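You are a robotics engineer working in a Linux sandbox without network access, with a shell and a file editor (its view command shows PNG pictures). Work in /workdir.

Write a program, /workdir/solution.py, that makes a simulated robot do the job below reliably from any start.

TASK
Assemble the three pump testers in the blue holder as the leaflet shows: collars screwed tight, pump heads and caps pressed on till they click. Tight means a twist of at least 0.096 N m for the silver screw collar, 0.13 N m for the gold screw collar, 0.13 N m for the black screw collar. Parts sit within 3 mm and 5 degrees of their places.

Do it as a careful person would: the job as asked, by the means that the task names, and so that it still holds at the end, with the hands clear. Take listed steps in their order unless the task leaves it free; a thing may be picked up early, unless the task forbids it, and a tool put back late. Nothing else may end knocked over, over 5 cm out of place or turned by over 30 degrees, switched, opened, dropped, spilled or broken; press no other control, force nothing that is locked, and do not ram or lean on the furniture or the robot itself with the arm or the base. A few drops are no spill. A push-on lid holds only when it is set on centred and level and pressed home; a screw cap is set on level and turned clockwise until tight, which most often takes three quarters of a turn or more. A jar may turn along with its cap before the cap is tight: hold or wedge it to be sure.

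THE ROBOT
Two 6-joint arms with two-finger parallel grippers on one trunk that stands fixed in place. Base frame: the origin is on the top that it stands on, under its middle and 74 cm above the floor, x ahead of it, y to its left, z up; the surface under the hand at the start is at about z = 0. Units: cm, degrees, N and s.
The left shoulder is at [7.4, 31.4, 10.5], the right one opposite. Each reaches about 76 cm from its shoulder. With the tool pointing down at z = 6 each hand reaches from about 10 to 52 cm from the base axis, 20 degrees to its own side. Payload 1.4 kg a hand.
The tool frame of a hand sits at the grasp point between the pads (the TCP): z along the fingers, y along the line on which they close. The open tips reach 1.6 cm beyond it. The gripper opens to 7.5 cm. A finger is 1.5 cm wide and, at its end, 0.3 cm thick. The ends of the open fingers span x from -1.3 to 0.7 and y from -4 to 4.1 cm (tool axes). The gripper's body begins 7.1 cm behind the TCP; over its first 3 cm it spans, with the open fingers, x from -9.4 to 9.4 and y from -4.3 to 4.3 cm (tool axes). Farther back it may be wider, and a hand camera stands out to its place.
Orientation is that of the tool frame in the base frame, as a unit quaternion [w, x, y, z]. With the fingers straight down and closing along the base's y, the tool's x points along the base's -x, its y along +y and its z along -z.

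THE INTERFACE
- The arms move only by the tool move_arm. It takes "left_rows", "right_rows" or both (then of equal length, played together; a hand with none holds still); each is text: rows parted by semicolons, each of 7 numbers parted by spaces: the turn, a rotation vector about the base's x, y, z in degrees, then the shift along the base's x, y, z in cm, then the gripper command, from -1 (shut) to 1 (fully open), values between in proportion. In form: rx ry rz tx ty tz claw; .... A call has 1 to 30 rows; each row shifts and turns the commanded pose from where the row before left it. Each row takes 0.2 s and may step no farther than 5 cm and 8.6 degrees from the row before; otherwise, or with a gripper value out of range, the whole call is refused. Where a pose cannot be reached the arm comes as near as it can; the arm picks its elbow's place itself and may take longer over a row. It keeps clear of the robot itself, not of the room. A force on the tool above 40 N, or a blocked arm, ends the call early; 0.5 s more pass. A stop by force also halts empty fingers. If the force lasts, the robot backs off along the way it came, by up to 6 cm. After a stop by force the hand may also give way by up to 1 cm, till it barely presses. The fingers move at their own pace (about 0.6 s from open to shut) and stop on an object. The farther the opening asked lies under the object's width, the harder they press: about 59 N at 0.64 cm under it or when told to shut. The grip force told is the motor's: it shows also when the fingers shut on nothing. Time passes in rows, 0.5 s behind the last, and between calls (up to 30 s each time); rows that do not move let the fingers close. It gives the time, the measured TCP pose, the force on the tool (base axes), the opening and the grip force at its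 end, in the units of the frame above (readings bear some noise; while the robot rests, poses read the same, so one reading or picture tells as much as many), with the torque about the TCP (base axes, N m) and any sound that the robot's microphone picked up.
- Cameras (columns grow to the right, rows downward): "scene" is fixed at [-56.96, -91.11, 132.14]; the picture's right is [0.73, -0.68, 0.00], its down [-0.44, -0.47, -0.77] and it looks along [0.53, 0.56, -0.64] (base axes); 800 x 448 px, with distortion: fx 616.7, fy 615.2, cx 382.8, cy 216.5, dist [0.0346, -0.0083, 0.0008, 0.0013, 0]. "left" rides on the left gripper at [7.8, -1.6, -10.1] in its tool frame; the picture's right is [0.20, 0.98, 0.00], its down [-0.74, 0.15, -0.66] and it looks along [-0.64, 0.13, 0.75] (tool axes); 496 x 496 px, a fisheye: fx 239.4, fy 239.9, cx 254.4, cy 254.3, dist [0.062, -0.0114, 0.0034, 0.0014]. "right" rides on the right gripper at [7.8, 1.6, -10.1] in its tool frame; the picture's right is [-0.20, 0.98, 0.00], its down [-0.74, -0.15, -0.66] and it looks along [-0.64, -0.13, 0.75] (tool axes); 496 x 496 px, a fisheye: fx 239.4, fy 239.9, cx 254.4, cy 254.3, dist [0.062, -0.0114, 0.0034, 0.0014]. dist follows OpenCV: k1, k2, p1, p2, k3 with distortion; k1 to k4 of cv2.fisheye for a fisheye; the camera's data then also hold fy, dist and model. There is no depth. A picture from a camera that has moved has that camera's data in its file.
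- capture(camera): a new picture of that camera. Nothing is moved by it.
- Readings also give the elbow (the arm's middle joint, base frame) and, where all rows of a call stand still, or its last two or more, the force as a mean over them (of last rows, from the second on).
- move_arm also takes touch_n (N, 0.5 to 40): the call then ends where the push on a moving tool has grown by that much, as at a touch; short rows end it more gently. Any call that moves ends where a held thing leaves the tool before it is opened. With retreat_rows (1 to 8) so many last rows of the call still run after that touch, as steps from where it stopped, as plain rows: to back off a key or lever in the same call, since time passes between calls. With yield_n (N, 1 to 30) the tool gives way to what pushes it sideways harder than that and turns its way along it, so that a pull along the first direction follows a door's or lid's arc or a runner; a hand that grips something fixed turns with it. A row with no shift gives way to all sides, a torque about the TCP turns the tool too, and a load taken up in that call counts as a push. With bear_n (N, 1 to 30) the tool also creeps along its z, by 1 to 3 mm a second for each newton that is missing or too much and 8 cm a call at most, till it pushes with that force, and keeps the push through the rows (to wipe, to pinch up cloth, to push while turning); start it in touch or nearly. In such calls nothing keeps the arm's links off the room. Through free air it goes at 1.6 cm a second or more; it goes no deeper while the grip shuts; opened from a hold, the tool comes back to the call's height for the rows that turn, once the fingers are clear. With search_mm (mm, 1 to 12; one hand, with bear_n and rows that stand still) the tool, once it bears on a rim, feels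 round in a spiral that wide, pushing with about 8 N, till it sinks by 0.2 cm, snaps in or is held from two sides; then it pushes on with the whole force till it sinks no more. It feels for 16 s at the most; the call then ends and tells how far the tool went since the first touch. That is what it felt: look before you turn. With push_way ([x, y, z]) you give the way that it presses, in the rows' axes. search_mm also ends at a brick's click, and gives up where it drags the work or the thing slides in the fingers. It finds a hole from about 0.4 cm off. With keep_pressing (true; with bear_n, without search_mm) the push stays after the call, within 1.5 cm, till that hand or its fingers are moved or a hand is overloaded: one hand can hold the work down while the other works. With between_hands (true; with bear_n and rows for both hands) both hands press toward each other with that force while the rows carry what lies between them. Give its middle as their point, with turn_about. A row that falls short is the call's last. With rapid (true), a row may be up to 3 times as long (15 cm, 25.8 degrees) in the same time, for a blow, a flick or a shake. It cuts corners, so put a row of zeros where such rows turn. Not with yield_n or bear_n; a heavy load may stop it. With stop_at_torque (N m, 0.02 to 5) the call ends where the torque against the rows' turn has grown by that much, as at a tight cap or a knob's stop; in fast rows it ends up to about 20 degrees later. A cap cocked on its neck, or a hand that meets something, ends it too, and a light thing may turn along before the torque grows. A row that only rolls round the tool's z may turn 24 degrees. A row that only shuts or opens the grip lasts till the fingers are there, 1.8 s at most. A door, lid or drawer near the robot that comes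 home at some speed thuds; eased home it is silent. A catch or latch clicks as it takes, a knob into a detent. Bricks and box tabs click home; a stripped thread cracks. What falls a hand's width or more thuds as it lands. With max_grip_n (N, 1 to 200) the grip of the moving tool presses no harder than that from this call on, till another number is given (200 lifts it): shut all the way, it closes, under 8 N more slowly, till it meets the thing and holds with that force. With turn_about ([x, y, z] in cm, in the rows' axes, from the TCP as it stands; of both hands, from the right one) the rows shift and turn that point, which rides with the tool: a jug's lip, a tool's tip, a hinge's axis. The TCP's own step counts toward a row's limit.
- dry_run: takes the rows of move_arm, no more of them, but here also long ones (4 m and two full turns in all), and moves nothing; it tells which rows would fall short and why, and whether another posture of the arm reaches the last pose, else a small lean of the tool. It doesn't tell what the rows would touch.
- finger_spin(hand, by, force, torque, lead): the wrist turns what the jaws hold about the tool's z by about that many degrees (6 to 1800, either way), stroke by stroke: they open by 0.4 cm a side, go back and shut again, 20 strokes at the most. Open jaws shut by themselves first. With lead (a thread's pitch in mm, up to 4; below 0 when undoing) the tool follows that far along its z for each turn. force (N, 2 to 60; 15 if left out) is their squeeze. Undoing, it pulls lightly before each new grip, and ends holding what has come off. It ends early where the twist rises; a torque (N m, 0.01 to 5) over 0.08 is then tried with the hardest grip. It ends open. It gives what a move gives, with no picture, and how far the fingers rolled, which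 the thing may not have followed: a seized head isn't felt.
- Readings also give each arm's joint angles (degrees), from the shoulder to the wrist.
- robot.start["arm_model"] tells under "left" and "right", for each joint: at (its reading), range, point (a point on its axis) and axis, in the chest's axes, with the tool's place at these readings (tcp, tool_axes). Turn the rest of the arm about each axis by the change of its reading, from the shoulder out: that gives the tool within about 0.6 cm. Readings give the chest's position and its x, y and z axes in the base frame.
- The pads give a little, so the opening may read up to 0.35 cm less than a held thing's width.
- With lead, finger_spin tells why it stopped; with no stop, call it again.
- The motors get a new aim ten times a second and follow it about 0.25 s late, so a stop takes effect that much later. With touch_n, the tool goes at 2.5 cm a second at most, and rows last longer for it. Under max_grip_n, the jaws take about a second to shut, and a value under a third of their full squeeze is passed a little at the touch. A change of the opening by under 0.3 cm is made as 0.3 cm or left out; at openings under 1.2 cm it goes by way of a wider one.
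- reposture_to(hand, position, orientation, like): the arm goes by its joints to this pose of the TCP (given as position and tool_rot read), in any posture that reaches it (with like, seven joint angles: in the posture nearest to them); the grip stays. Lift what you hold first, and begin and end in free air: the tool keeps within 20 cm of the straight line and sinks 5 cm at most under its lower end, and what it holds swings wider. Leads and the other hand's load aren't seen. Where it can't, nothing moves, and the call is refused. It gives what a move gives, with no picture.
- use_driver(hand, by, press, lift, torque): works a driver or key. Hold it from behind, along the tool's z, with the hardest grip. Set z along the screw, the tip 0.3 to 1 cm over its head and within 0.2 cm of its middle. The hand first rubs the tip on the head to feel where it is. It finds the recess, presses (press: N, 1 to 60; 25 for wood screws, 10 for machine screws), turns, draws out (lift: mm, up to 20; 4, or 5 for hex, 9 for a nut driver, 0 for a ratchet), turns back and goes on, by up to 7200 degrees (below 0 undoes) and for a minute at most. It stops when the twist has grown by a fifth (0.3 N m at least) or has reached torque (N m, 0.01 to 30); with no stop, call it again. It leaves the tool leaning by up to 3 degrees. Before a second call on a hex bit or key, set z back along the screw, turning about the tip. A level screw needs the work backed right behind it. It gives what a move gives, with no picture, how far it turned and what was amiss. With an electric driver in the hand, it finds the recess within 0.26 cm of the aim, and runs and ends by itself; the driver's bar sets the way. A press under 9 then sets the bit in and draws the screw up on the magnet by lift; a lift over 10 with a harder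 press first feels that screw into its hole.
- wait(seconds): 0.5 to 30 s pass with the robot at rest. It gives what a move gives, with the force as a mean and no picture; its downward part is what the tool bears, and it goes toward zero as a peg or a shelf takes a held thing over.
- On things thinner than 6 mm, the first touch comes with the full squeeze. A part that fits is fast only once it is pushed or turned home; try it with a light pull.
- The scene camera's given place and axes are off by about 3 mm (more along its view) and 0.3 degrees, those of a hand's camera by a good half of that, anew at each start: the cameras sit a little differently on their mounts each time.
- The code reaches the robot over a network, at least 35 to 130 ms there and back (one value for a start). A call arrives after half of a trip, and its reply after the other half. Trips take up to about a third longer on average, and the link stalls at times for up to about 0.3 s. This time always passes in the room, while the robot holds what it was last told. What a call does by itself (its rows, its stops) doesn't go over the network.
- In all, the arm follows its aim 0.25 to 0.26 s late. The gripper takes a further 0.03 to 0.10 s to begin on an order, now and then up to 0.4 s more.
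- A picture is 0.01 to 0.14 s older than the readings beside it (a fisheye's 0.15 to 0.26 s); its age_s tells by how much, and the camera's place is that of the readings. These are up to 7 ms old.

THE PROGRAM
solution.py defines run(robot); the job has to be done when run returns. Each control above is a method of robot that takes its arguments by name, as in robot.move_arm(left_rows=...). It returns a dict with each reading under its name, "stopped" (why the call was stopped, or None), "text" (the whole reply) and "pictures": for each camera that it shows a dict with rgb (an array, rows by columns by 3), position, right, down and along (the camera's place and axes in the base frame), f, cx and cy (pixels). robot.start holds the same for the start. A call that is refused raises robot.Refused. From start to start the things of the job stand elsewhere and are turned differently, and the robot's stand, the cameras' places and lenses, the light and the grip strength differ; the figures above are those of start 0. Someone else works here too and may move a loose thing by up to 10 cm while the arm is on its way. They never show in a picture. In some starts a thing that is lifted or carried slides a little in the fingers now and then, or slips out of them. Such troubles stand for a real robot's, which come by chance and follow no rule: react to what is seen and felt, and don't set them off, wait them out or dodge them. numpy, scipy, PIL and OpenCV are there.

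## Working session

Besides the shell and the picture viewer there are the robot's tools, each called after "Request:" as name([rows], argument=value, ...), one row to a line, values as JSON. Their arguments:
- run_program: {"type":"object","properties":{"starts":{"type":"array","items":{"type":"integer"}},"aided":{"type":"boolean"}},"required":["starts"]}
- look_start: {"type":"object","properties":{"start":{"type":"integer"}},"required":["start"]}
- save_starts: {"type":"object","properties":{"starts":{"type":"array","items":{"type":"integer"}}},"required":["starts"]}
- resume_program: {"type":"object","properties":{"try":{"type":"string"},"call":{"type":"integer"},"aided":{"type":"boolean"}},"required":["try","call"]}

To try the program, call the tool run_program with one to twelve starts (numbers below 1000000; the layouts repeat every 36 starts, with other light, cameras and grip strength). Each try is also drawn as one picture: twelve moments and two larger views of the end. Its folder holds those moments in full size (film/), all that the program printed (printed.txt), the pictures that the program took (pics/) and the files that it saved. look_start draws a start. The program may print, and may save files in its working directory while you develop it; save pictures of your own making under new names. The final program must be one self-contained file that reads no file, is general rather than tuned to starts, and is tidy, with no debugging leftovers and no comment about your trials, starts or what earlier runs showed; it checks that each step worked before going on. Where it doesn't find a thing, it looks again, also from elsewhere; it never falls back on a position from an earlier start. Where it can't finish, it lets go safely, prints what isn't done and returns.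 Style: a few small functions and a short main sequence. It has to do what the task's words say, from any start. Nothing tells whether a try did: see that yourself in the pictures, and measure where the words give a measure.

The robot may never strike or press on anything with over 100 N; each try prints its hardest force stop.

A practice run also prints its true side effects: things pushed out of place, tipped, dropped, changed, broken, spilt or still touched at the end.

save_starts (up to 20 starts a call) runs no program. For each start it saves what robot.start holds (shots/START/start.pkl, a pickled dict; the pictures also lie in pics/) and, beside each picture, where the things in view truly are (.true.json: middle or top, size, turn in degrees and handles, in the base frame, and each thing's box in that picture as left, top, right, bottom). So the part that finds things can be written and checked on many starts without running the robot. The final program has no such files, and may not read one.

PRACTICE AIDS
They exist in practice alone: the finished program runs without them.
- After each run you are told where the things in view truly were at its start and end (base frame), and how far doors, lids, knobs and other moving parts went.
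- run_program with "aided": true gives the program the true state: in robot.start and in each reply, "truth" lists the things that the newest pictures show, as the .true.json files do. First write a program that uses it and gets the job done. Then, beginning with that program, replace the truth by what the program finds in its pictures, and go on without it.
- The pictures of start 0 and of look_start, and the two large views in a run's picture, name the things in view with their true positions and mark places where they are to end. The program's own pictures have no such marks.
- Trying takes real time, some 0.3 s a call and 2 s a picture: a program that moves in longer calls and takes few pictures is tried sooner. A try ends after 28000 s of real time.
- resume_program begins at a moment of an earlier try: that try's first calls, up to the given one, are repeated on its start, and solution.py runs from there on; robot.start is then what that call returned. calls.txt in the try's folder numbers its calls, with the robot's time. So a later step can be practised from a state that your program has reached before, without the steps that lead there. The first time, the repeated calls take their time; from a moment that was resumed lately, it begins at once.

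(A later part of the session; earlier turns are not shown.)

```bash
cd /workdir && wc -l src/*.py && cat src/a_base.py src/b_arm.py
```

```text
  299 src/a_base.py
  271 src/b_arm.py
  334 src/c_cell.py
  168 src/d_parts.py
  198 src/e_sight.py
  131 src/f_plan.py
  233 src/g_skills.py
  103 src/h_main.py
 1737 total
"""Assemble the three pump testers in the blue holder, step by step as the leaflet shows.

Both arms first calibrate themselves by looking at the holder. The loose parts are found with
the hand cameras, looked at again just before each grasp, and checked after each step.
Units: cm, radians, N. Joint angles follow the right arm's sign convention for both arms.
"""
from dataclasses import dataclass, field
from itertools import combinations, islice, product

import cv2
import numpy as np
from scipy.ndimage import maximum_filter
from scipy.optimize import linear_sum_assignment
from scipy.sparse.csgraph import dijkstra
from scipy.spatial.transform import Rotation

DEG = np.pi / 180
UP = np.array([0.0, 0.0, 1.0])
RANDOM = np.random.default_rng(0)


class Trouble(Exception):
    """A step did not work out."""


class Hopeless(Exception):
    """There is no use in trying again."""


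# ---------------------------------------------------------------- geometry

def turn(axis, angle):
    """Rotation matrices about the coordinate axis 0, 1 or 2."""
    angle = np.asarray(angle, float)
    i, j = (axis + 1) % 3, (axis + 2) % 3
    R = np.zeros(angle.shape + (3, 3))
    R[..., axis, axis] = 1
    R[..., i, i] = R[..., j, j] = np.cos(angle)
    R[..., j, i], R[..., i, j] = np.sin(angle), -np.sin(angle)
    return R


def exp(vector):
    return Rotation.from_rotvec(vector).as_matrix()


def log(R):
    return Rotation.from_matrix(R).as_rotvec()


def norm(v):
    return np.linalg.norm(v, axis=-1)


def unit(v):
    return v / np.maximum(norm(v), 1e-12)[..., None]


def vec(*values):
    return np.array(values, float)


def sideways(shift):
    """A shift as a motion (shift, turn)."""
    return np.r_[shift, 0, 0, 0]


def grid(*axes):
    return np.array(list(product(*axes)), float)


def solve(residual, x, sigma, centre=None, robust=None, rounds=4):
    """Gauss-Newton with a Gaussian prior and Cauchy weights; gives x and its information."""
    centre = x if centre is None else centre
    for _ in range(rounds):
        r = residual(x)
        J = np.array([(residual(x + step) - r) * 1e3 for step in np.diag(sigma) * 1e-3]).T
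        weight = 1 / (1 + (r / robust) ** 2) if robust else np.ones(len(r))
        H = (J.T * weight) @ J + np.eye(len(x))
        x = x - sigma * np.linalg.solve(H, J.T @ (weight * r) + (x - centre) / sigma)
    return x, H / np.outer(sigma, sigma)


# ---------------------------------------------------------------- kinematics

SIDE = {"left": 1, "right": -1}
DOWN = np.diag([-1.0, 1.0, -1.0])
LOWEST = vec(-140, -80, 12, -85, 22, -118) * DEG
HIGHEST = vec(140, 110, 168, 88, 158, 118) * DEG
UPPER_ARM, FOREARM, WRIST, TOOL = 26.4, vec(24.5, 0, 6), 7.4, vec(4.4, 0, 16.626)


def links(shoulder, q):
    """Origins and axes of the six links; the last are those of the tool."""
    q1, q2, q3, q4, q5, q6 = np.moveaxis(q, -1, 0)
    R1 = turn(2, q1)
    R2, R3, R4 = (R1 @ turn(1, a) for a in (q2, q2 + q3 - np.pi / 2, q2 + q3 + q4 - np.pi))
    R5 = R4 @ turn(0, np.pi / 2 - q5)
    R6 = R5 @ DOWN @ turn(2, q6)
    steps = [np.broadcast_to(shoulder, R1.shape[:-1]), R1 @ vec(2, 0, 0),
             R2 @ UP * UPPER_ARM, R3 @ FOREARM, -R4 @ UP * WRIST, R6 @ TOOL]
    return np.cumsum(steps, axis=0), [R1, R2, R3, R4, R5, R6]


def forward(shoulder, q):
    P, R = links(shoulder, q)
    return P[5], R[5]


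def inverse(shoulder, p, R):
    """Joint angles for tool poses; NaN where the arm is too short."""
    w = p - R @ TOOL - shoulder
    q1 = np.arctan2(w[..., 1], w[..., 0])
    local = turn(2, -q1) @ R
    pitch = np.arctan2(-local[..., 0, 2], -local[..., 2, 2])
    q5 = np.arccos(np.clip(local[..., 1, 2], -1, 1))
    rest = DOWN @ turn(0, q5 - np.pi / 2) @ turn(1, -pitch) @ local
    out = np.hypot(w[..., 0], w[..., 1]) - 2 + WRIST * np.sin(pitch)
    up = w[..., 2] + WRIST * np.cos(pitch)
    a, b = UPPER_ARM, norm(FOREARM)
    with np.errstate(invalid="ignore"):
        bend = np.arccos((out ** 2 + up ** 2 - a * a - b * b) / (2 * a * b))
    q2 = np.arctan2(out, up) - np.arctan2(b * np.sin(bend), a + b * np.cos(bend))
    q3 = bend + np.arctan2(FOREARM[2], FOREARM[0])
    q6 = np.arctan2(rest[..., 1, 0], rest[..., 0, 0])
    return np.stack([q1, q2, q3, pitch + np.pi - q2 - q3, q5, q6], -1)


def jacobian(q, point=np.zeros(3)):
    """How a point of the tool shifts, and how the tool turns, with each joint."""
    P, R = links(np.zeros(3), q)
    axes = np.array([UP, R[1][:, 1], R[1][:, 1], R[1][:, 1], -R[3][:, 0], R[5][:, 2]])
    return np.vstack([np.cross(axes, P[5] + R[5] @ point - P[[0, 1, 2, 3, 4, 4]]).T, axes.T])


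def gravity(q):
    """Rough torques of the arm's weight on its four middle joints (N m)."""
    P, R = links(np.zeros(3), q)
    masses = [(1.5, (P[1] + P[2]) / 2), (1.0, (P[2] + P[3]) / 2), (0.8, P[4] + R[3] @ vec(3, 0, 1)),
              (0.55, P[4] + R[5] @ vec(0.5, 0, 7))]
    axes = [R[0][..., 1]] * 3 + [-R[3][..., 0]]
    moments = [sum(0.098 * m * (at - P[j + 1]) for m, at in masses[j:]) for j in range(4)]
    return np.stack([(np.cross(UP, moment) * axis).sum(-1) for moment, axis in zip(moments, axes)], -1)


def attitude(yaw, tilt):
    """Tool axes with the fingers closing level, tilted from straight down toward `yaw`."""
    return turn(2, yaw) @ turn(1, -np.asarray(tilt)) @ DOWN


# ---------------------------------------------------------------- collision model

FINGER = np.array([(x, y, z, r) for z, y, r, xs in (
    (1.35, 0.15, 0.27, (-0.35, 0.4)), (0.5, 0.25, 0.45, (-0.9, 0.3)), (-0.6, 0.3, 0.5, (-1.7, -0.7, 0.3)),
    (-2, 0.6, 0.8, (-2.5, -1.3, 0)), (-3.7, 0.9, 1.15, (-3.6, -1.9, -0.2)),
    (-5.7, 1.2, 1.6, (-5.4, -3, -0.5)), (-6.9, 1.2, 1.4, (-8,))) for x in xs])
PALM = np.array([(x, y, -8.4, 2.2) for x in (-7.4, -4.4, -1.2) for y in (-2.6, 0, 2.6)]
                + [(-4.4, 0, z, 3.2) for z in (-12, -15.5)])
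BOOM = np.array([(1.5, -0.7, -12.6, 1.2), (5, -1.2, -12.5, 1.2), (8.4, -1.6, -10.8, 1.7), (10.3, -1.6, -12.3, 2.1)])
LIMBS = {1: [(0, 0, z, 4.6) for z in (9, 15, 21, 26.4)], 2: [(x, 0, 6, 4.2) for x in (4, 10, 16, 21)],
         3: [(0, 0, 0, 4.5), (3.5, 0, -2.5, 3.5), (4.5, 0, -7.4, 3.5), (7.3, 0, -7.4, 3.6)]}


def hand_balls(side, opening):
    finger = FINGER + vec(0, opening / 2, 0, 0)
    return np.vstack([BOOM * vec(1, side, 1, 1), finger, finger * vec(1, -1, 1, 1), PALM])


def arm_balls(shoulder, q, hand):
    """Centres (n, balls, 3) and radii of the balls that cover the limbs and then the hand."""
    P, R = links(shoulder, q)
    sets = [(k, np.array(balls)) for k, balls in LIMBS.items()] + [(5, hand)]
    centres = [P[k][:, None] + balls[:, :3] @ R[k].transpose(0, 2, 1) for k, balls in sets]
    return np.concatenate(centres, 1), np.concatenate([balls[:, 3] for _, balls in sets])


@dataclass
class Solid:
    """A box whose upright edges are rounded by `radius`; with no width it is a cylinder."""
    centre: np.ndarray
    half: np.ndarray
    radius: float = 0.0
    R: np.ndarray = field(default_factory=lambda: np.eye(3))

    def distance(self, points):
        d = np.abs((points - self.centre) @ self.R) - self.half
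        flat = np.hypot(np.maximum(d[..., 0], 0), np.maximum(d[..., 1], 0)) - self.radius
        return np.hypot(np.maximum(flat, 0), np.maximum(d[..., 2], 0))

    def moved(self, p, R):
        return Solid(p + R @ self.centre, self.half, self.radius, R @ self.R)


def box(low, high):
    return Solid(np.add(low, high) / 2, np.subtract(high, low) / 2)


def post(x, y, radius, top, foot=0.0):
    return Solid(vec(x, y, (foot + top) / 2), vec(0, 0, (top - foot) / 2), radius)


def clearance(shoulder, q, hand, solids):
    """How far the arm stays from the solids, the table and itself, at each posture."""
    centres, radii = arm_balls(shoulder, q, hand)
    limbs = sum(map(len, LIMBS.values()))
    free = ((centres[..., 2] - radii) * np.where(radii < 0.5, 5, 1.4)).min(1)
    column = post(*shoulder[:2], 5, 14)
    free = np.minimum(free, (column.distance(centres[:, limbs:]) - radii[limbs:]).min(1))
    between = norm(centres[:, limbs + 2:, None][:, ::2] - centres[:, None, :8])
    free = np.minimum(free, 1 + 2 * (between - radii[limbs + 2::2, None] - radii[:8]).min((1, 2)))
    low, high = centres.min((0, 1)) - 8, centres.max((0, 1)) + 8
    for solid in solids:
        if norm(solid.centre - np.clip(solid.centre, low, high)) < norm(solid.half) + solid.radius:
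            free = np.minimum(free, (solid.distance(centres) - radii).min(1))
    return free


ROBOT_SOLIDS = [post(0, 0, 5.3, 11), Solid(vec(-7.5, 0, 33), vec(0, 0, 25), 4, turn(1, -0.32)),
                box((2.4, 20, 0), (9.6, 40, 0.5)), box((2.4, -40, 0), (9.6, -20, 0.5))]


# ---------------------------------------------------------------- cameras

class View:
    """A hand camera's picture with its fisheye lens and the pose (R, t) from which it was taken."""

    def __init__(self, picture):
        self.rgb = np.asarray(picture["rgb"], np.float32)
        self.R = np.array([picture[key] for key in ("right", "down", "along")]).T
        self.t = np.array(picture["position"], float)
        self.focal, self.middle = vec(picture["f"], picture["fy"]), vec(picture["cx"], picture["cy"])
        self.bend, self.field, self.wood = [*picture["dist"][3::-1], 1], None, None

    def lens(self, X):
        """Pixels of points in the camera's own frame."""
        r = np.hypot(X[..., 0], X[..., 1]) + 1e-9
        angle = np.arctan2(r, X[..., 2])
        return X[..., :2] * (angle * np.polyval(self.bend, angle * angle) / r)[..., None] * self.focal + self.middle

    def project(self, points):
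        return self.lens((points - self.t) @ self.R)

    def rays(self, pixels):
        """Directions of pixels in the camera's own frame."""
        flat = (pixels - self.middle) / self.focal
        angle = bent = norm(flat)
        for _ in range(10):
            angle = bent / np.polyval(self.bend, angle * angle)
        return np.concatenate([unit(flat) * np.sin(angle)[..., None], np.cos(angle)[..., None]], -1)


def sample(image, pixels):
    """Values of an image at pixels of any shape; zero outside."""
    flat = pixels.reshape(-1, 2).astype(np.float32)
    padded = np.resize(flat, (len(flat) // 1024 + 1, 1024, 2))
    values = cv2.remap(image, padded, None, cv2.INTER_LINEAR)
    return values.reshape(-1, *image.shape[2:])[:len(flat)].reshape(*pixels.shape[:-1], *image.shape[2:])


def blueness(rgb):
    return (rgb[..., 2] - rgb[..., 0]) / (rgb[..., 2] + rgb[..., 0] + 12)


def outline(corners, counts, inward=1):
    """Edge marks round a flat polygon: rows of (point, direction along, direction to the inside)."""
    corners = np.array(corners, float)
    normal = unit(np.cross(corners[1] - corners[0], corners[2] - corners[1]))
    marks = []
    for a, b, n in zip(corners, np.roll(corners, -1, 0), counts):
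        along = unit(b - a)
        marks += [(a + (b - a) * (i + 1) / (n + 1), along, inward * np.cross(normal, along)) for i in range(n)]
    return np.array(marks)


def rectangle(x0, x1, y0, y1, z):
    return [(x0, y0, z), (x1, y0, z), (x1, y1, z), (x0, y1, z)]


def edge_normals(view, marks):
    """Pixels of edge marks (in the camera's frame) and the image normals that point inside."""
    at = view.lens(marks[:, 0])
    along, inside = (view.lens(marks[:, 0] + 0.01 * marks[:, i]) - at for i in (1, 2))
    normal = unit(along[:, ::-1] * vec(-1, 1))
    return at, normal * np.where((normal * inside).sum(1) < 0, -1, 1)[:, None]


def profiles(image, at, normal, reach):
    """Image values along the normals, in quarter pixels from -reach - 2 to reach + 2."""
    steps = np.arange(-reach - 2, reach + 2.01, 0.25)
    line = at[:, None] + steps[:, None] * normal[:, None]
    return np.mean([sample(image, line + k * (normal[:, ::-1] * vec(-1, 1))[:, None]) for k in (-0.8, 0, 0.8)], 0)


def steepest(strength, reach):
    """Place (pixels along the normal) and height of the peak of each row of edge strengths."""
    k = np.clip(strength.argmax(1), 1, strength.shape[1] - 2)
    a, b, c = (strength[np.arange(len(k)), k + i] for i in (-1, 0, 1))
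    offset = (k + np.clip(0.5 * (a - c) / (a - 2 * b + c - 1e-6), -1, 1)) / 4 - reach
    return offset, np.where(np.abs(offset) < reach - 0.3, b, 0)


# ---------------------------------------------------------------- one arm

# A calibration holds the joints' zero and scale errors, their sag per N m, the turn and the
# shift of the camera on its mount, and the shift of the shoulder.
CALIBRATION_MEAN = np.r_[np.zeros(12), vec(0.05, 0.2, 0.2, 0.6) * DEG, np.zeros(9)]
CALIBRATION_SIGMA = np.r_[[2.5 * DEG] * 6, 0.002, 0.008, [0.004] * 3, 0.002, vec(0.05, 0.15, 0.3, 0.4) * DEG,
                          [0.2 * DEG] * 3, [0.16] * 3, 0.8, 0.4, 0.5]
FULL_OPENING = 7.5
GRIP = vec(0, 0, 0.9)  # the point between the fingertips that holds a part
STIFFNESS = vec(80, 80, 80, 10, 10, 10)  # N m per radian
LEVERS = vec(36, 34, 30, 20, 20, 13)  # about how many cm the hand moves per radian
SIGNS = grid([1], *[(1, -1)] * 5)
FADE = (2.4, 2.05, 1.7, 1.4, 1.15, 0.9, 0.7, 0)  # how a tremor dies away, in units of the friction


def friction(q):
    """How far friction can keep each joint from its aim."""
    return (vec(0.28, 0.3, 0.3, 0.65, 0.54, 0.43) + 0.065 * np.r_[0, np.abs(gravity(q)[:2]), 0, 0, 0]) * DEG


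class Arm:
    """Moves one arm through true tool poses, which its calibration links to the motors' angles."""

    def __init__(self, robot, name):
        self.robot, self.name, self.side = robot, name, SIDE[name]
        self.nominal, self.calibration = vec(6, 30 * self.side, 10.5), CALIBRATION_MEAN.copy()
        self.opening, self.part, self.held, self.held_width = FULL_OPENING, None, None, 0.0
        self.bias, self.doubt = np.zeros(6), 1.0
        self.read(robot.start)
        self.aim = self.motors.copy()
        p, R = forward(self.nominal, self.motors)
        lens = View(robot.start["pictures"][name])
        self.mount = R.T @ (lens.t - p), R.T @ lens.R

    def read(self, reply):
        """Takes a reply's readings; the tool's pose refines the coarsely rounded joint angles."""
        self.reply, self.width = reply, reply[self.name + "_width"]
        self.force = np.array(reply[self.name + "_contact_force"])
        self.moment = np.array(reply[self.name + "_moment"])
        q = np.delete(reply[self.name + "_joint angles"], 2) * DEG
        if self.side > 0:
            q = q * vec(-1, 1, 1, 1, -1, -1) + vec(0, 0, 0, 0, np.pi, 0)
        J = jacobian(q)[:3]
        miss = reply[self.name + "_position"] - forward(self.nominal, q)[0]
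        self.motors = q + J.T @ np.linalg.solve(J @ J.T + 400 * np.eye(3), miss)

    @property
    def shoulder(self):
        return self.nominal + self.calibration[22:]

    @staticmethod
    def error(q, calibration):
        sag = gravity(q) * calibration[12:16]
        return calibration[:6] + (q - (LOWEST + HIGHEST) / 2) * calibration[6:12] + sag @ np.eye(6)[1:5]

    def joints(self):
        return self.motors + self.error(self.motors, self.calibration)

    def pose(self):
        return forward(self.shoulder, self.joints())

    def to_motors(self, q):
        return q - self.error(q - self.error(q, self.calibration), self.calibration)

    def camera_mount(self, calibration=None):
        calibration = self.calibration if calibration is None else calibration
        return self.mount[0] + calibration[19:22], self.mount[1] @ exp(calibration[16:19])

    def camera(self, motors, calibration):
        p, R = forward(self.nominal + calibration[22:], motors + self.error(motors, calibration))
        t, M = self.camera_mount(calibration)
        return R @ M, p + R @ t

    def look(self):
        self.read(self.robot.wait(seconds=0.5))
        view = View(self.robot.capture(camera=self.name)["pictures"][self.name])
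        view.arm, view.motors, view.width, view.edges = self, self.motors, self.width, []
        view.R, view.t = self.camera(self.motors, self.calibration)
        return view

    def hold(self, part):
        """Notes how a part sits in the fingers now; `held` is a copy of it in the tool's frame."""
        p, R = self.pose()
        self.part, self.held, self.held_width = part, part.placed(-p @ R, R.T), self.width

    def bringing(self, goal, height=0.0):
        """The tool's pose that brings the held part to a height above a goal."""
        R = goal.R @ self.held.R.T
        return goal.p - R @ self.held.p + height * UP, R

    @property
    def tip(self):
        return self.held.p if self.part else GRIP

    def hand(self):
        return np.vstack([hand_balls(self.side, max(self.opening, self.width))] + ([self.held.balls()] if self.part else []))

    def room(self, p, R, hand, solids):
        """Clearance at tool poses; negative where they are out of reach."""
        q = inverse(self.shoulder, p, R)
        slack = self.slack(q)
        free = np.full(len(q), -1.0)
        if (slack > 0).any():
            free[slack > 0] = clearance(self.shoulder, q[slack > 0], hand, solids)
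        return free

    def slack(self, q):
        """How far postures stay from the joints' ends and from the stretched elbow (radians)."""
        motors = self.to_motors(q)
        slack = np.minimum(motors - LOWEST, HIGHEST - motors).min(-1)
        return np.nan_to_num(np.minimum(slack, motors[..., 2] - 32 * DEG), nan=-1) - 1.5 * DEG

    def send(self, aims, **options):
        """Plays motor aims as rows; tells whether the arm was stopped."""
        p, R = forward(self.nominal, np.vstack([self.aim, aims]))
        steps = np.c_[log(R[1:] @ R[:-1].transpose(0, 2, 1)) / DEG, np.diff(p, axis=0)]
        claw = np.clip(2 * self.opening / FULL_OPENING - 1, -1, 1)
        rows = [" ".join(f"{v:.4f}" for v in (*step, claw)) for step in steps]
        for i in range(0, len(rows), 30):
            self.read(self.robot.move_arm(**{self.name + "_rows": ";".join(rows[i:i + 30])}, **options))
            if stopped := bool(self.reply["stopped"] or "out of reach" in self.reply["text"]):
                break
        self.aim = np.array(self.motors if stopped else aims[-1])
        if part := self.part:
            part.go(self.held.placed(*self.pose()))
            if self.width < self.held_width - 0.4:
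                self.part = None
                raise part.lost("slipped out of the fingers", fell=True)
        return stopped

    def play(self, aims, pace=3.5, rest=1):
        """Runs through motor aims in rows no longer than `pace` cm, then rests."""
        path = np.vstack([self.aim, aims])
        p, R = forward(self.shoulder, path)
        turns = norm(log(R[1:] @ R[:-1].transpose(0, 2, 1))) / DEG
        effort = np.maximum(norm(np.diff(p, axis=0)) / pace, turns / min(7.5, 3 * pace))
        along = np.r_[0, np.cumsum(effort + 1e-9)]
        marks = np.linspace(0, along[-1], int(np.ceil(along[-1])) + 1)[1:]
        rows = np.array([np.interp(marks, along, joint) for joint in path.T]).T
        return self.send(np.vstack([rows] + [path[-1]] * rest))

    def swing(self, q):
        """Goes to motor angles by a straight line in the joints."""
        return self.play(np.linspace(self.aim, q, 40)[1:])

    def bearing(self, q, force):
        """How far the aims have to lie off for the tip to press down."""
        return -force / 100 * jacobian(q, self.tip)[2] / STIFFNESS

    def aims_to(self, p, R, pace, force):
        """Motor aims along a straight line to a true pose, where the tip presses down with a force."""
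        q = self.to_motors(inverse(self.shoulder, p, R))
        if np.isfinite(q).all():
            (p0, p1), (R0, R1) = forward(self.nominal, np.array([self.aim, q + self.bias + self.bearing(q, force)]))
            rows = int(max(norm(p1 - p0) / pace, norm(log(R1 @ R0.T)) / (2 * DEG))) + 1
            s = np.linspace(0, 1, rows + 1)[1:, None]
            q = inverse(self.nominal, p0 + s * (p1 - p0), exp(s * log(R1 @ R0.T)) @ R0)
        if np.isnan(q).any():
            raise Trouble("a straight move leaves the arm's reach")
        return np.clip(q, LOWEST, HIGHEST)

    def tremble(self, aims, fade):
        """Plays aims with a tremor on them, which frees the joints from their friction."""
        J, tremors = jacobian(aims[-1], self.tip), SIGNS * friction(aims[-1])
        tremor = tremors[np.argmin(norm(tremors @ J.T * vec(1, 1, 1, 6, 6, 6)))]
        tremor *= min(1, 1.3 * DEG / norm(J[3:] @ tremor))
        swing = np.r_[[2.0] * len(aims), fade]
        swing[1::2] *= -1
        aims = np.vstack([aims] + [aims[-1]] * len(fade))
        self.send(np.clip(aims + swing[:, None] * tremor, LOWEST, HIGHEST))

    def line(self, p, R, pace=0.9, force=0.0, fade=FADE):
        self.tremble(self.aims_to(p, R, pace, force), fade)

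    def stir(self, offsets):
        """Leads the aim through small offsets from where it is."""
        self.tremble(self.aim + offsets @ np.linalg.inv(jacobian(self.joints(), self.tip))[:, :3].T, [0])

    def push(self, p, R, force):
        return self.send(self.aims_to(p, R, 0.9, force))

    def orbit(self, axis, p, R, start, end, force=0.0):
        """Takes the tool, from a pose turned by `start`, round an upright axis through a point."""
        T = turn(2, np.linspace(start, end, int(abs(end - start) / (3 * DEG)) + 3))
        q = self.to_motors(inverse(self.shoulder, axis + T @ (p - axis), T @ R))
        lead = np.tanh(np.gradient(q, axis=0) / abs(end - start) * len(q) * 60) * friction(q[-1])
        aims = q + self.bias + lead + [self.bearing(posture, force) for posture in q]
        return self.play(np.clip(aims, LOWEST, HIGHEST), 2.5, 0)

    def shift(self, offset):
        p, R = self.pose()
        self.line(p + offset, R, fade=[0])

    def miss(self, p, R):
        """The shift of the tip and the turn that are lacking to a pose of the tool."""
        p0, R0 = self.pose()
        return np.r_[p + R @ self.tip - p0 - R0 @ self.tip, log(R @ R0.T)]

    def settle(self, p, R, within=0.07, tries=4):
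        """In free air, brings the tip onto its place, and learns by how much the joints rest off their aims."""
        for _ in range(tries):
            self.line(p, R)
            miss = self.miss(p, R)
            lack = np.clip(np.linalg.solve(jacobian(self.joints(), self.tip), miss), -DEG, DEG)
            self.bias = np.clip(self.bias + self.doubt * lack, -2.5 * DEG, 2.5 * DEG)
            self.doubt = 0.5
            if norm(miss * vec(1, 1, 0.4, 4, 4, 4)) < within:
                break

    def grip(self, opening, force=None):
        """Sets the opening; shutting is done with a limit on the force."""
        self.opening, self.part = opening, None if opening else self.part
        self.send([self.aim] * (4 if force else 2), **({"max_grip_n": force} if force else {}))

    def waypoints(self, ends):
        """Postures above two postures and, at random, above the way between them."""
        share = np.r_[[0, 1] * 3, RANDOM.uniform(0, 1, 400)][:, None]
        p, R = forward(self.shoulder, ends[0] + share * (ends[1] - ends[0]))
        p[:6, 2] += (3, 3, 6, 6, 10, 10)
        p[6:] += np.c_[RANDOM.normal(0, 7, (400, 2)), RANDOM.uniform(0, 1, 400) * np.maximum(32 - p[6:, 2], 3)]
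        R[6:] = turn(2, RANDOM.normal(0, 0.4, 400)) @ R[6:]
        q = inverse(self.shoulder, p, R)
        q = q[np.isfinite(q).all(1)]
        return np.clip(q, LOWEST + 8 * DEG, HIGHEST - 8 * DEG)

    def route(self, goal, solids, margin):
        """True postures along a free way to a posture, from a lazily checked road map; or None."""
        ends, hand = np.array([self.joints(), goal]), self.hand()
        at_ends = clearance(self.shoulder, ends, hand, solids)

        def free(q):
            need = [np.maximum(room - 0.3 + 0.25 * norm((q - end) * LEVERS), min(room - 0.05, 0)) for end, room in zip(ends, at_ends)]
            return (upright(q) > lowest) & (clearance(self.shoulder, q, hand, solids) >= np.minimum(np.minimum(*need), margin))

        def upright(q):
            full = self.part and self.part.kind == "bottle"
            return forward(self.shoulder, q)[1][:, 2] @ self.held.R[:, 2] if full else np.ones(len(q))

        lowest = upright(ends).min() - 0.1
        nodes = self.waypoints(ends)
        nodes = np.vstack([ends, nodes[free(nodes)][:80]])
        length, legs = norm((nodes[:, None] - nodes) * LEVERS), {}
        for _ in range(300):
            before = dijkstra(length + 4 * (length > 0), indices=1, return_predecessors=True)[1]
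            if before[0] < 0:
                return None
            way = [0]
            while way[-1] != 1:
                way.append(before[way[-1]])
            for i, j in zip(way, way[1:]):
                if (i, j) not in legs:
                    steps = np.linspace(nodes[i], nodes[j], int(length[i, j] / 1.2) + 3)[1:]
                    if not free(steps[:-1]).all():
                        length[i, j] = length[j, i] = 0
                        break
                    legs[i, j] = steps
            else:
                return np.vstack([legs[leg] for leg in zip(way, way[1:])])
        return None

    def travel(self, p, R, solids):
        for margin in (2.2, 1.3, 0.7):
            path = self.route(inverse(self.shoulder, p, R), solids, margin)
            if path is not None:
                self.doubt = 1.0
                if self.play(np.clip(self.to_motors(path) + self.bias, LOWEST, HIGHEST), 3.5 if margin > 2 else 2):
                    raise Trouble(f"the {self.name} arm was stopped on its way: {self.reply['stopped']}")
                return
        raise Trouble(f"no free way for the {self.name} arm")
```

```bash
cd /workdir && cat src/g_skills.py src/h_main.py
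```

```text
# ---------------------------------------------------------------- taking a part

SQUEEZE = {"bottle": 35, "pump": 25, "collar": 30, "head": 30, "cap": 15}


def locate(cell, part, view):
    """Corrects a part's place from a close picture."""
    hiding = cell.furniture() + cell.part_solids([part])
    reach = 1.5 if part.on_table else 0.7
    ranges, steps = [reach * MOTIONS[0], reach * MOTIONS[1]], [25, 25]
    if part.kind == "bottle" or abs(part.R[2, 2]) < 0.5:
        ranges, steps = ranges + [20 * DEG * MOTIONS[5]], steps + [9]
    seen, score = fit(part, view, ranges, steps, hiding)
    if score + 0.45 * paint_fit(seen, view) < 0.36 and not part.engaged:
        raise part.lost("is not where it was")
    part.go(seen)
    orient(cell, part, [view])


def approach(cell, part, move):
    """Brings the open fingers round a part; gives the picture that it took from just above."""
    arm, planned = move.arm, tool_pose(part, move.grasp, move.spin, move.pitch)
    above = UP * min(part.rise, 5)
    arm.opening = move.grasp[1] + PLAY
    cell.go(arm, planned[0] + above, planned[1])
    view = arm.look()
    locate(cell, part, view)
    p, R = tool_pose(part, move.grasp, move.spin, move.pitch)
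    if norm(p - planned[0]) > 1.2 or norm(log(R @ planned[1].T)) > 15 * DEG:
        raise Trouble(f"the {part} lies otherwise than thought")
    arm.settle(p + above, R, 0.3, 2)
    arm.settle(p, R, 0.12, 3)
    if norm(arm.miss(p, R)[:3]) > 0.45:
        raise Trouble(f"the fingers are held up on their way to the {part}")
    return view


def measure_hold(cell, arm, part, before):
    """Sees how a part sits in the fingers; the picture from before the grasp helps to tell the depth."""
    view = arm.look()
    p, R = arm.pose()
    level, across = unit(np.cross(UP, R[:, 1])), R[:, 1]
    centred = part.moved(sideways(across * ((p - part.middle) @ across)))
    seen = fit(centred, view, [sideways(0.45 * level), sideways(0.12 * across)], (13, 3), cell.furniture())[0]
    along = (seen.p - centred.p) @ level
    slopes = [ray @ level / ray[2] for ray in p + R @ GRIP - [before.t, view.t]]
    best, up = np.linalg.lstsq([[1, -slopes[0]], [1, -slopes[1]], [0, 0.75]], [0, along, 0], rcond=None)[0]
    part.go(seen.moved(sideways((best - along) * level + up * UP)))
    arm.hold(part)


def pick(cell, part, move):
    """Grips a part and lifts it clear."""
    arm, rise = move.arm, part.rise
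    view = approach(cell, part, move)
    across = tool_pose(part, move.grasp, move.spin, move.pitch)[1][:, 1]
    arm.grip(0, SQUEEZE[part.kind])
    if not -0.5 < arm.width - move.grasp[1] < 0.2:
        raise Trouble(f"the fingers do not hold the {part}")
    if not part.engaged:
        part.go(part.moved(np.r_[0, 0, 0, np.cross(across, arm.pose()[1][:, 1])]))
        measure_hold(cell, arm, part, view)
        arm.shift(rise * UP)


def check_hold(cell, arm, view):
    """Sees whether the part has slid or swung in the fingers, and notes it if so."""
    part, (p, R) = arm.part, arm.pose()
    hiding = cell.part_solids([part])
    swing = np.r_[np.cross(R[:, 1], part.middle - p - R @ GRIP), R[:, 1]]
    slide = 2.5 if part.kind == "bottle" else 1.2
    near = fit(part, view, [sideways(0.08 * R[:, 1]), 0.15 * MOTIONS[2], 1.5 * DEG * swing], (3, 5, 3), hiding)[1]
    seen, score = fit(part, view, [slide * MOTIONS[2], 24 * DEG * swing], (41, 25), hiding)
    if score < 1.15 * near + 0.03:
        return False
    part.go(seen)
    arm.hold(part)
    return True


# ---------------------------------------------------------------- seating a part

REST = {"bottle": 0, "pump": 0, "collar": 0.6, "head": 0.1, "cap": 0.1}  # above its seat, before it is fastened
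HOPS = sorted(grid(range(-4, 5), range(-2, 3)), key=lambda hop: norm(hop * vec(1, 1.6)))[:21]
SCREWING_SQUEEZE = 21  # the fingers slip before the thread can come to harm


def as_seen(cell, view, part):
    """A part that is fixed to the holder, moved to where a picture shows the holder to be."""
    nudge, edges = fit_holder(cell, view, np.repeat([0.3 * DEG, 0.2], 3))
    Rc, t = nudged(view, nudge * (len(edges) > 25))
    return Part(part.kind, part.tester, view.t + view.R @ Rc.T @ (part.p - t), part.R)


def carry(cell, arm, goal):
    """Takes the held part over a goal; gives the goal, spun to suit the hold."""
    for _ in range(3):
        score, spun = placing(cell, arm, goal)
        if score <= 0:
            raise Trouble(f"no room to put the {goal} down as it is held")
        cell.go(arm, *arm.bringing(spun, goal.rise))
        if not check_hold(cell, arm, arm.look()):
            return spun
    raise Trouble(f"the {goal} does not stay still in the fingers")


def peck(arm, goal, gate):
    """Lowers the held part gently from just above an edge; tells whether it got past."""
    arm.settle(*arm.bringing(goal, gate + 0.5))
    arm.line(*arm.bringing(goal, gate - 1), 0.25, fade=FADE[3:])
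    return (arm.part.p - goal.p)[2] < gate - 0.43


def feel_in(cell, arm, goal, gate, play):
    """Gets the held part past an edge, trying ever farther to the side; gives the goal as it was felt."""
    upright = arm.bringing(goal)[1]
    arm.settle(*arm.bringing(goal, gate + 0.5), 0.3, 2)
    seen = as_seen(cell, arm.look(), goal)
    for k, hop in enumerate(HOPS):
        aim = seen.moved(sideways(play * hop @ [np.cross(UP, upright[:, 1]), upright[:, 1]]))
        past = peck(arm, aim, gate)
        if (past or k % 3 == 2) and check_hold(cell, arm, arm.look()):
            past = (arm.part.p - aim.p)[2] < gate - 0.43
        if past:
            return aim
        if norm(log(arm.bringing(goal)[1] @ upright.T)) > 8 * DEG:
            raise Trouble(f"the {goal} has tilted in the fingers")
        arm.line(*arm.bringing(aim, gate + 0.5), fade=[0])
    raise Trouble(f"the {goal} does not go in")


def insert(cell, arm, goal):
    """Lowers the held part till it rests in its seat; gives the seat as it was felt."""
    rest = REST[goal.kind]
    for gate, play in goal.gates():
        felt = feel_in(cell, arm, goal, gate, play)
    for force in (3, 8):
        arm.line(*arm.bringing(felt, rest), 0.5, force)
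        if (arm.part.p - felt.p)[2] < rest + 0.4:
            return felt
    raise Trouble(f"the {goal} does not go all the way down")


def press(arm, goal):
    """Pushes the held part down harder and harder till it clicks."""
    p, R = arm.bringing(goal)
    arm.grip(0, 36)
    for force in range(6, 43, 3):
        stopped = arm.push(vec(*p[:2], arm.pose()[0][2]), R, force)
        if "snap" in arm.reply["text"] or "click" in arm.reply["text"]:
            return
        if stopped:
            break
    raise Trouble(f"the {goal} does not click")


def stroke(arm, axis, p, R, start, end, twist):
    """Turns the gripped collar clockwise; gives the angle reached, and whether the collar withstands the twist."""
    angle, width, firm, wary = start, arm.width, 0, 0
    while angle > end + DEG and firm < 3 and arm.width > width - 0.3:
        ahead = max(angle - (4 if wary else 20) * DEG, end)
        arm.orbit(axis, p, R, angle, ahead, 2.5)
        angle, lag = ahead, (arm.aim - arm.motors - arm.bias)[5] * STIFFNESS[5]
        wary = 6 if min(lag, arm.moment[2]) > 0.17 else max(wary - 1, 0)
        firm += min(lag, arm.moment[2]) > twist
    return angle, firm >= 2


def screw(cell, arm, collar):
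    """Turns the gripped collar, stroke by stroke, till it is tight."""
    arm.part, collar.engaged = None, True
    (p, R), axis, width = arm.pose(), collar.p, collar.tester.collar
    angles = np.arange(-240, 241, 5) * DEG
    T = turn(2, angles)
    blocked = angles[hold_room(cell, arm, collar, axis + T @ (p - axis), T @ R, width, 0.6) < 0.4]
    last, first = blocked[blocked < 0].max() + 5 * DEG, blocked[blocked > 0].min() - 5 * DEG
    start, turned = 0.0, 0.0
    while turned < 1300 * DEG and first - last > 30 * DEG:
        end, tight = stroke(arm, axis, p, R, start, last, 0.1 + 1.4 * collar.tester.twist)
        if tight:
            return
        sunk = 0.3 / (2 * np.pi) * np.diff(np.minimum([turned, turned + start - end], 4 * np.pi))[0]
        turned, p = turned + start - end, p - sunk * UP
        arm.push(*arm.pose(), 0)
        arm.grip(width + PLAY)
        arm.orbit(axis, p, R, end, start := first)
        arm.settle(axis + turn(2, first) @ (p - axis), turn(2, first) @ R, 0.12, 3)
        arm.grip(0, SCREWING_SQUEEZE)
        if not -0.5 < arm.width - width < 0.2:
            raise Trouble(f"the fingers do not hold the {collar}")
    raise Trouble(f"the {collar} does not get tight")


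def release(arm, part):
    """Eases off, opens the fingers and draws them up off the part."""
    arm.push(*arm.pose(), 0)
    arm.grip(arm.width + PLAY)
    arm.shift(min(part.rise, 4) * UP)


def confirm(cell, part, view):
    """Checks that a picture shows the part at its seat."""
    ranges = [1.0 * MOTIONS[2], sideways(0.2 * view.R[:, 0])]
    seen, score = fit(as_seen(cell, view, part), view, ranges, (21, 5), cell.furniture() + cell.part_solids([part]))


def seat(cell, arm, part):
    """Brings the gripped part to its seat and fastens it there."""
    goal = part.seated(cell)
    felt = part if part.engaged else insert(cell, arm, carry(cell, arm, goal))
    if part.kind == "collar":
        screw(cell, arm, part)
    elif part.kind in ("head", "cap"):
        press(arm, felt)
    release(arm, goal)
    part.go(goal)
    confirm(cell, part, arm.look())
    part.done = True


def set_down(cell, arm, spot):
    """Stands or lays the held part on the table, or hangs a pump back in its rack."""
    part, spot = arm.part, carry(cell, arm, spot)
    if spot.on_table:
        arm.settle(*arm.bringing(spot, 0.6), 0.15, 3)
        arm.line(*arm.bringing(spot, -0.5), 0.25, fade=FADE[3:])
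        spot = part.resting(part.middle, spot.R)
    else:
        insert(cell, arm, spot)
    release(arm, spot)
    part.go(spot)


# ---------------------------------------------------------------- the job

def explore(cell):
    """Calibrates both arms on the holder, then finds the leaflet and the parts."""
    find_holder(cell)
    for arm in cell.arms:
        calibrate_arm(cell, arm)
        survey(cell, arm, table_points(cell, arm), cell.views)
    for view in cell.views:
        edges = fit_holder(cell, view, np.repeat([0.5 * DEG, 0.3], 3))[1]
        view.edges = edges if len(edges) > 100 else []
    calibrate(cell, matching_rays(cell.views))
    find_leaflet(cell)
    for part in cell.parts:
        if part.kind == "pump":
            part.go(part.racked(cell))
    find_parts(cell, [part for part in cell.parts if part.p is None], cell.views)
    cell.unknown_height = 0


def search(cell, part):
    """Looks for a lost part, first round where it was and then all over the table."""
    cell.unknown_height = part.tester.height + 0.4 if part.kind == "bottle" else 4
    views = []
    for radius in (13, 25, 200):
        for arm in sorted(cell.arms, key=lambda arm: norm(arm.shoulder - part.last_seen) if part.last_seen is not None else 0):
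            points = table_points(cell, arm)
            if part.last_seen is not None:
                points = points[norm((points - part.last_seen)[:, :2]) < radius]
            if len(points) > 8:
                survey(cell, arm, points, views)
        find_parts(cell, [part], views, part.fell or radius > 13)
        if part.p is not None:
            cell.unknown_height = 0
            return
    raise Hopeless(f"the {part} is not to be found")


def back_off(cell):
    """After a trouble: lifts the working hand clear, and puts down what it holds."""
    for arm in cell.arms:
        if np.abs(arm.joints() - parked(arm)).max() < 8 * DEG:
            continue
        arm.push(*arm.pose(), 0)
        if not arm.part and arm.opening == 0:
            arm.grip(max(arm.width, 2) + PLAY)
        p, R = arm.pose()
        rises = np.arange(0.5, arm.part.seated(cell).rise + 1 if arm.part else 5, 0.5)
        rises = rises[arm.slack(inverse(arm.shoulder, p + rises[:, None] * UP, R)) > 0]
        if len(rises):
            arm.shift(rises.max() * UP)
        if part := arm.part:
            check_hold(cell, arm, arm.look())
            spots = [part.racked(cell)] if part.kind == "pump" else free_spots(cell, part)
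            set_down(cell, arm, max(spots, key=lambda spot: placing(cell, arm, spot)[0]))


def next_move(cell, parts):
    """Makes one carry toward getting the parts of a step seated."""
    for part in cell.parts:
        if part.p is None:
            search(cell, part)
    early = hemmed_in(cell) if not any(part.done for part in cell.parts) else None
    part, move = early or choose(cell, parts)
    pick(cell, part, move)
    if move.goal.on_table:
        set_down(cell, move.arm, move.goal)
    else:
        seat(cell, move.arm, part)


def assemble(cell):
    """Works through the leaflet's steps, and tries again where something goes wrong."""
    troubled = False
    for _ in range(45):
        if not (left := [part for part in cell.parts if not part.done]):
            return
        try:
            if troubled:
                back_off(cell)
            troubled = False
            next_move(cell, [part for part in left if part.kind == left[0].kind])
        except Trouble as trouble:
            print(f"Trying again: {trouble}.")
            troubled = True
    raise Hopeless("too many tries")


def run(robot):
    cell = Cell(robot)
    cell.parts = [Part(kind, tester) for kind in KINDS for tester in TESTERS]
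    try:
        explore(cell)
        assemble(cell)
    except (Trouble, Hopeless, robot.Refused) as trouble:
        print(f"Stopping: {trouble}.")
        back_off(cell)
    for arm in cell.arms:
        cell.park(arm)
    left = [str(part) for part in cell.parts if not part.done]
    print("Not done: " + ", ".join(left) if left else "All three testers are assembled.")
```

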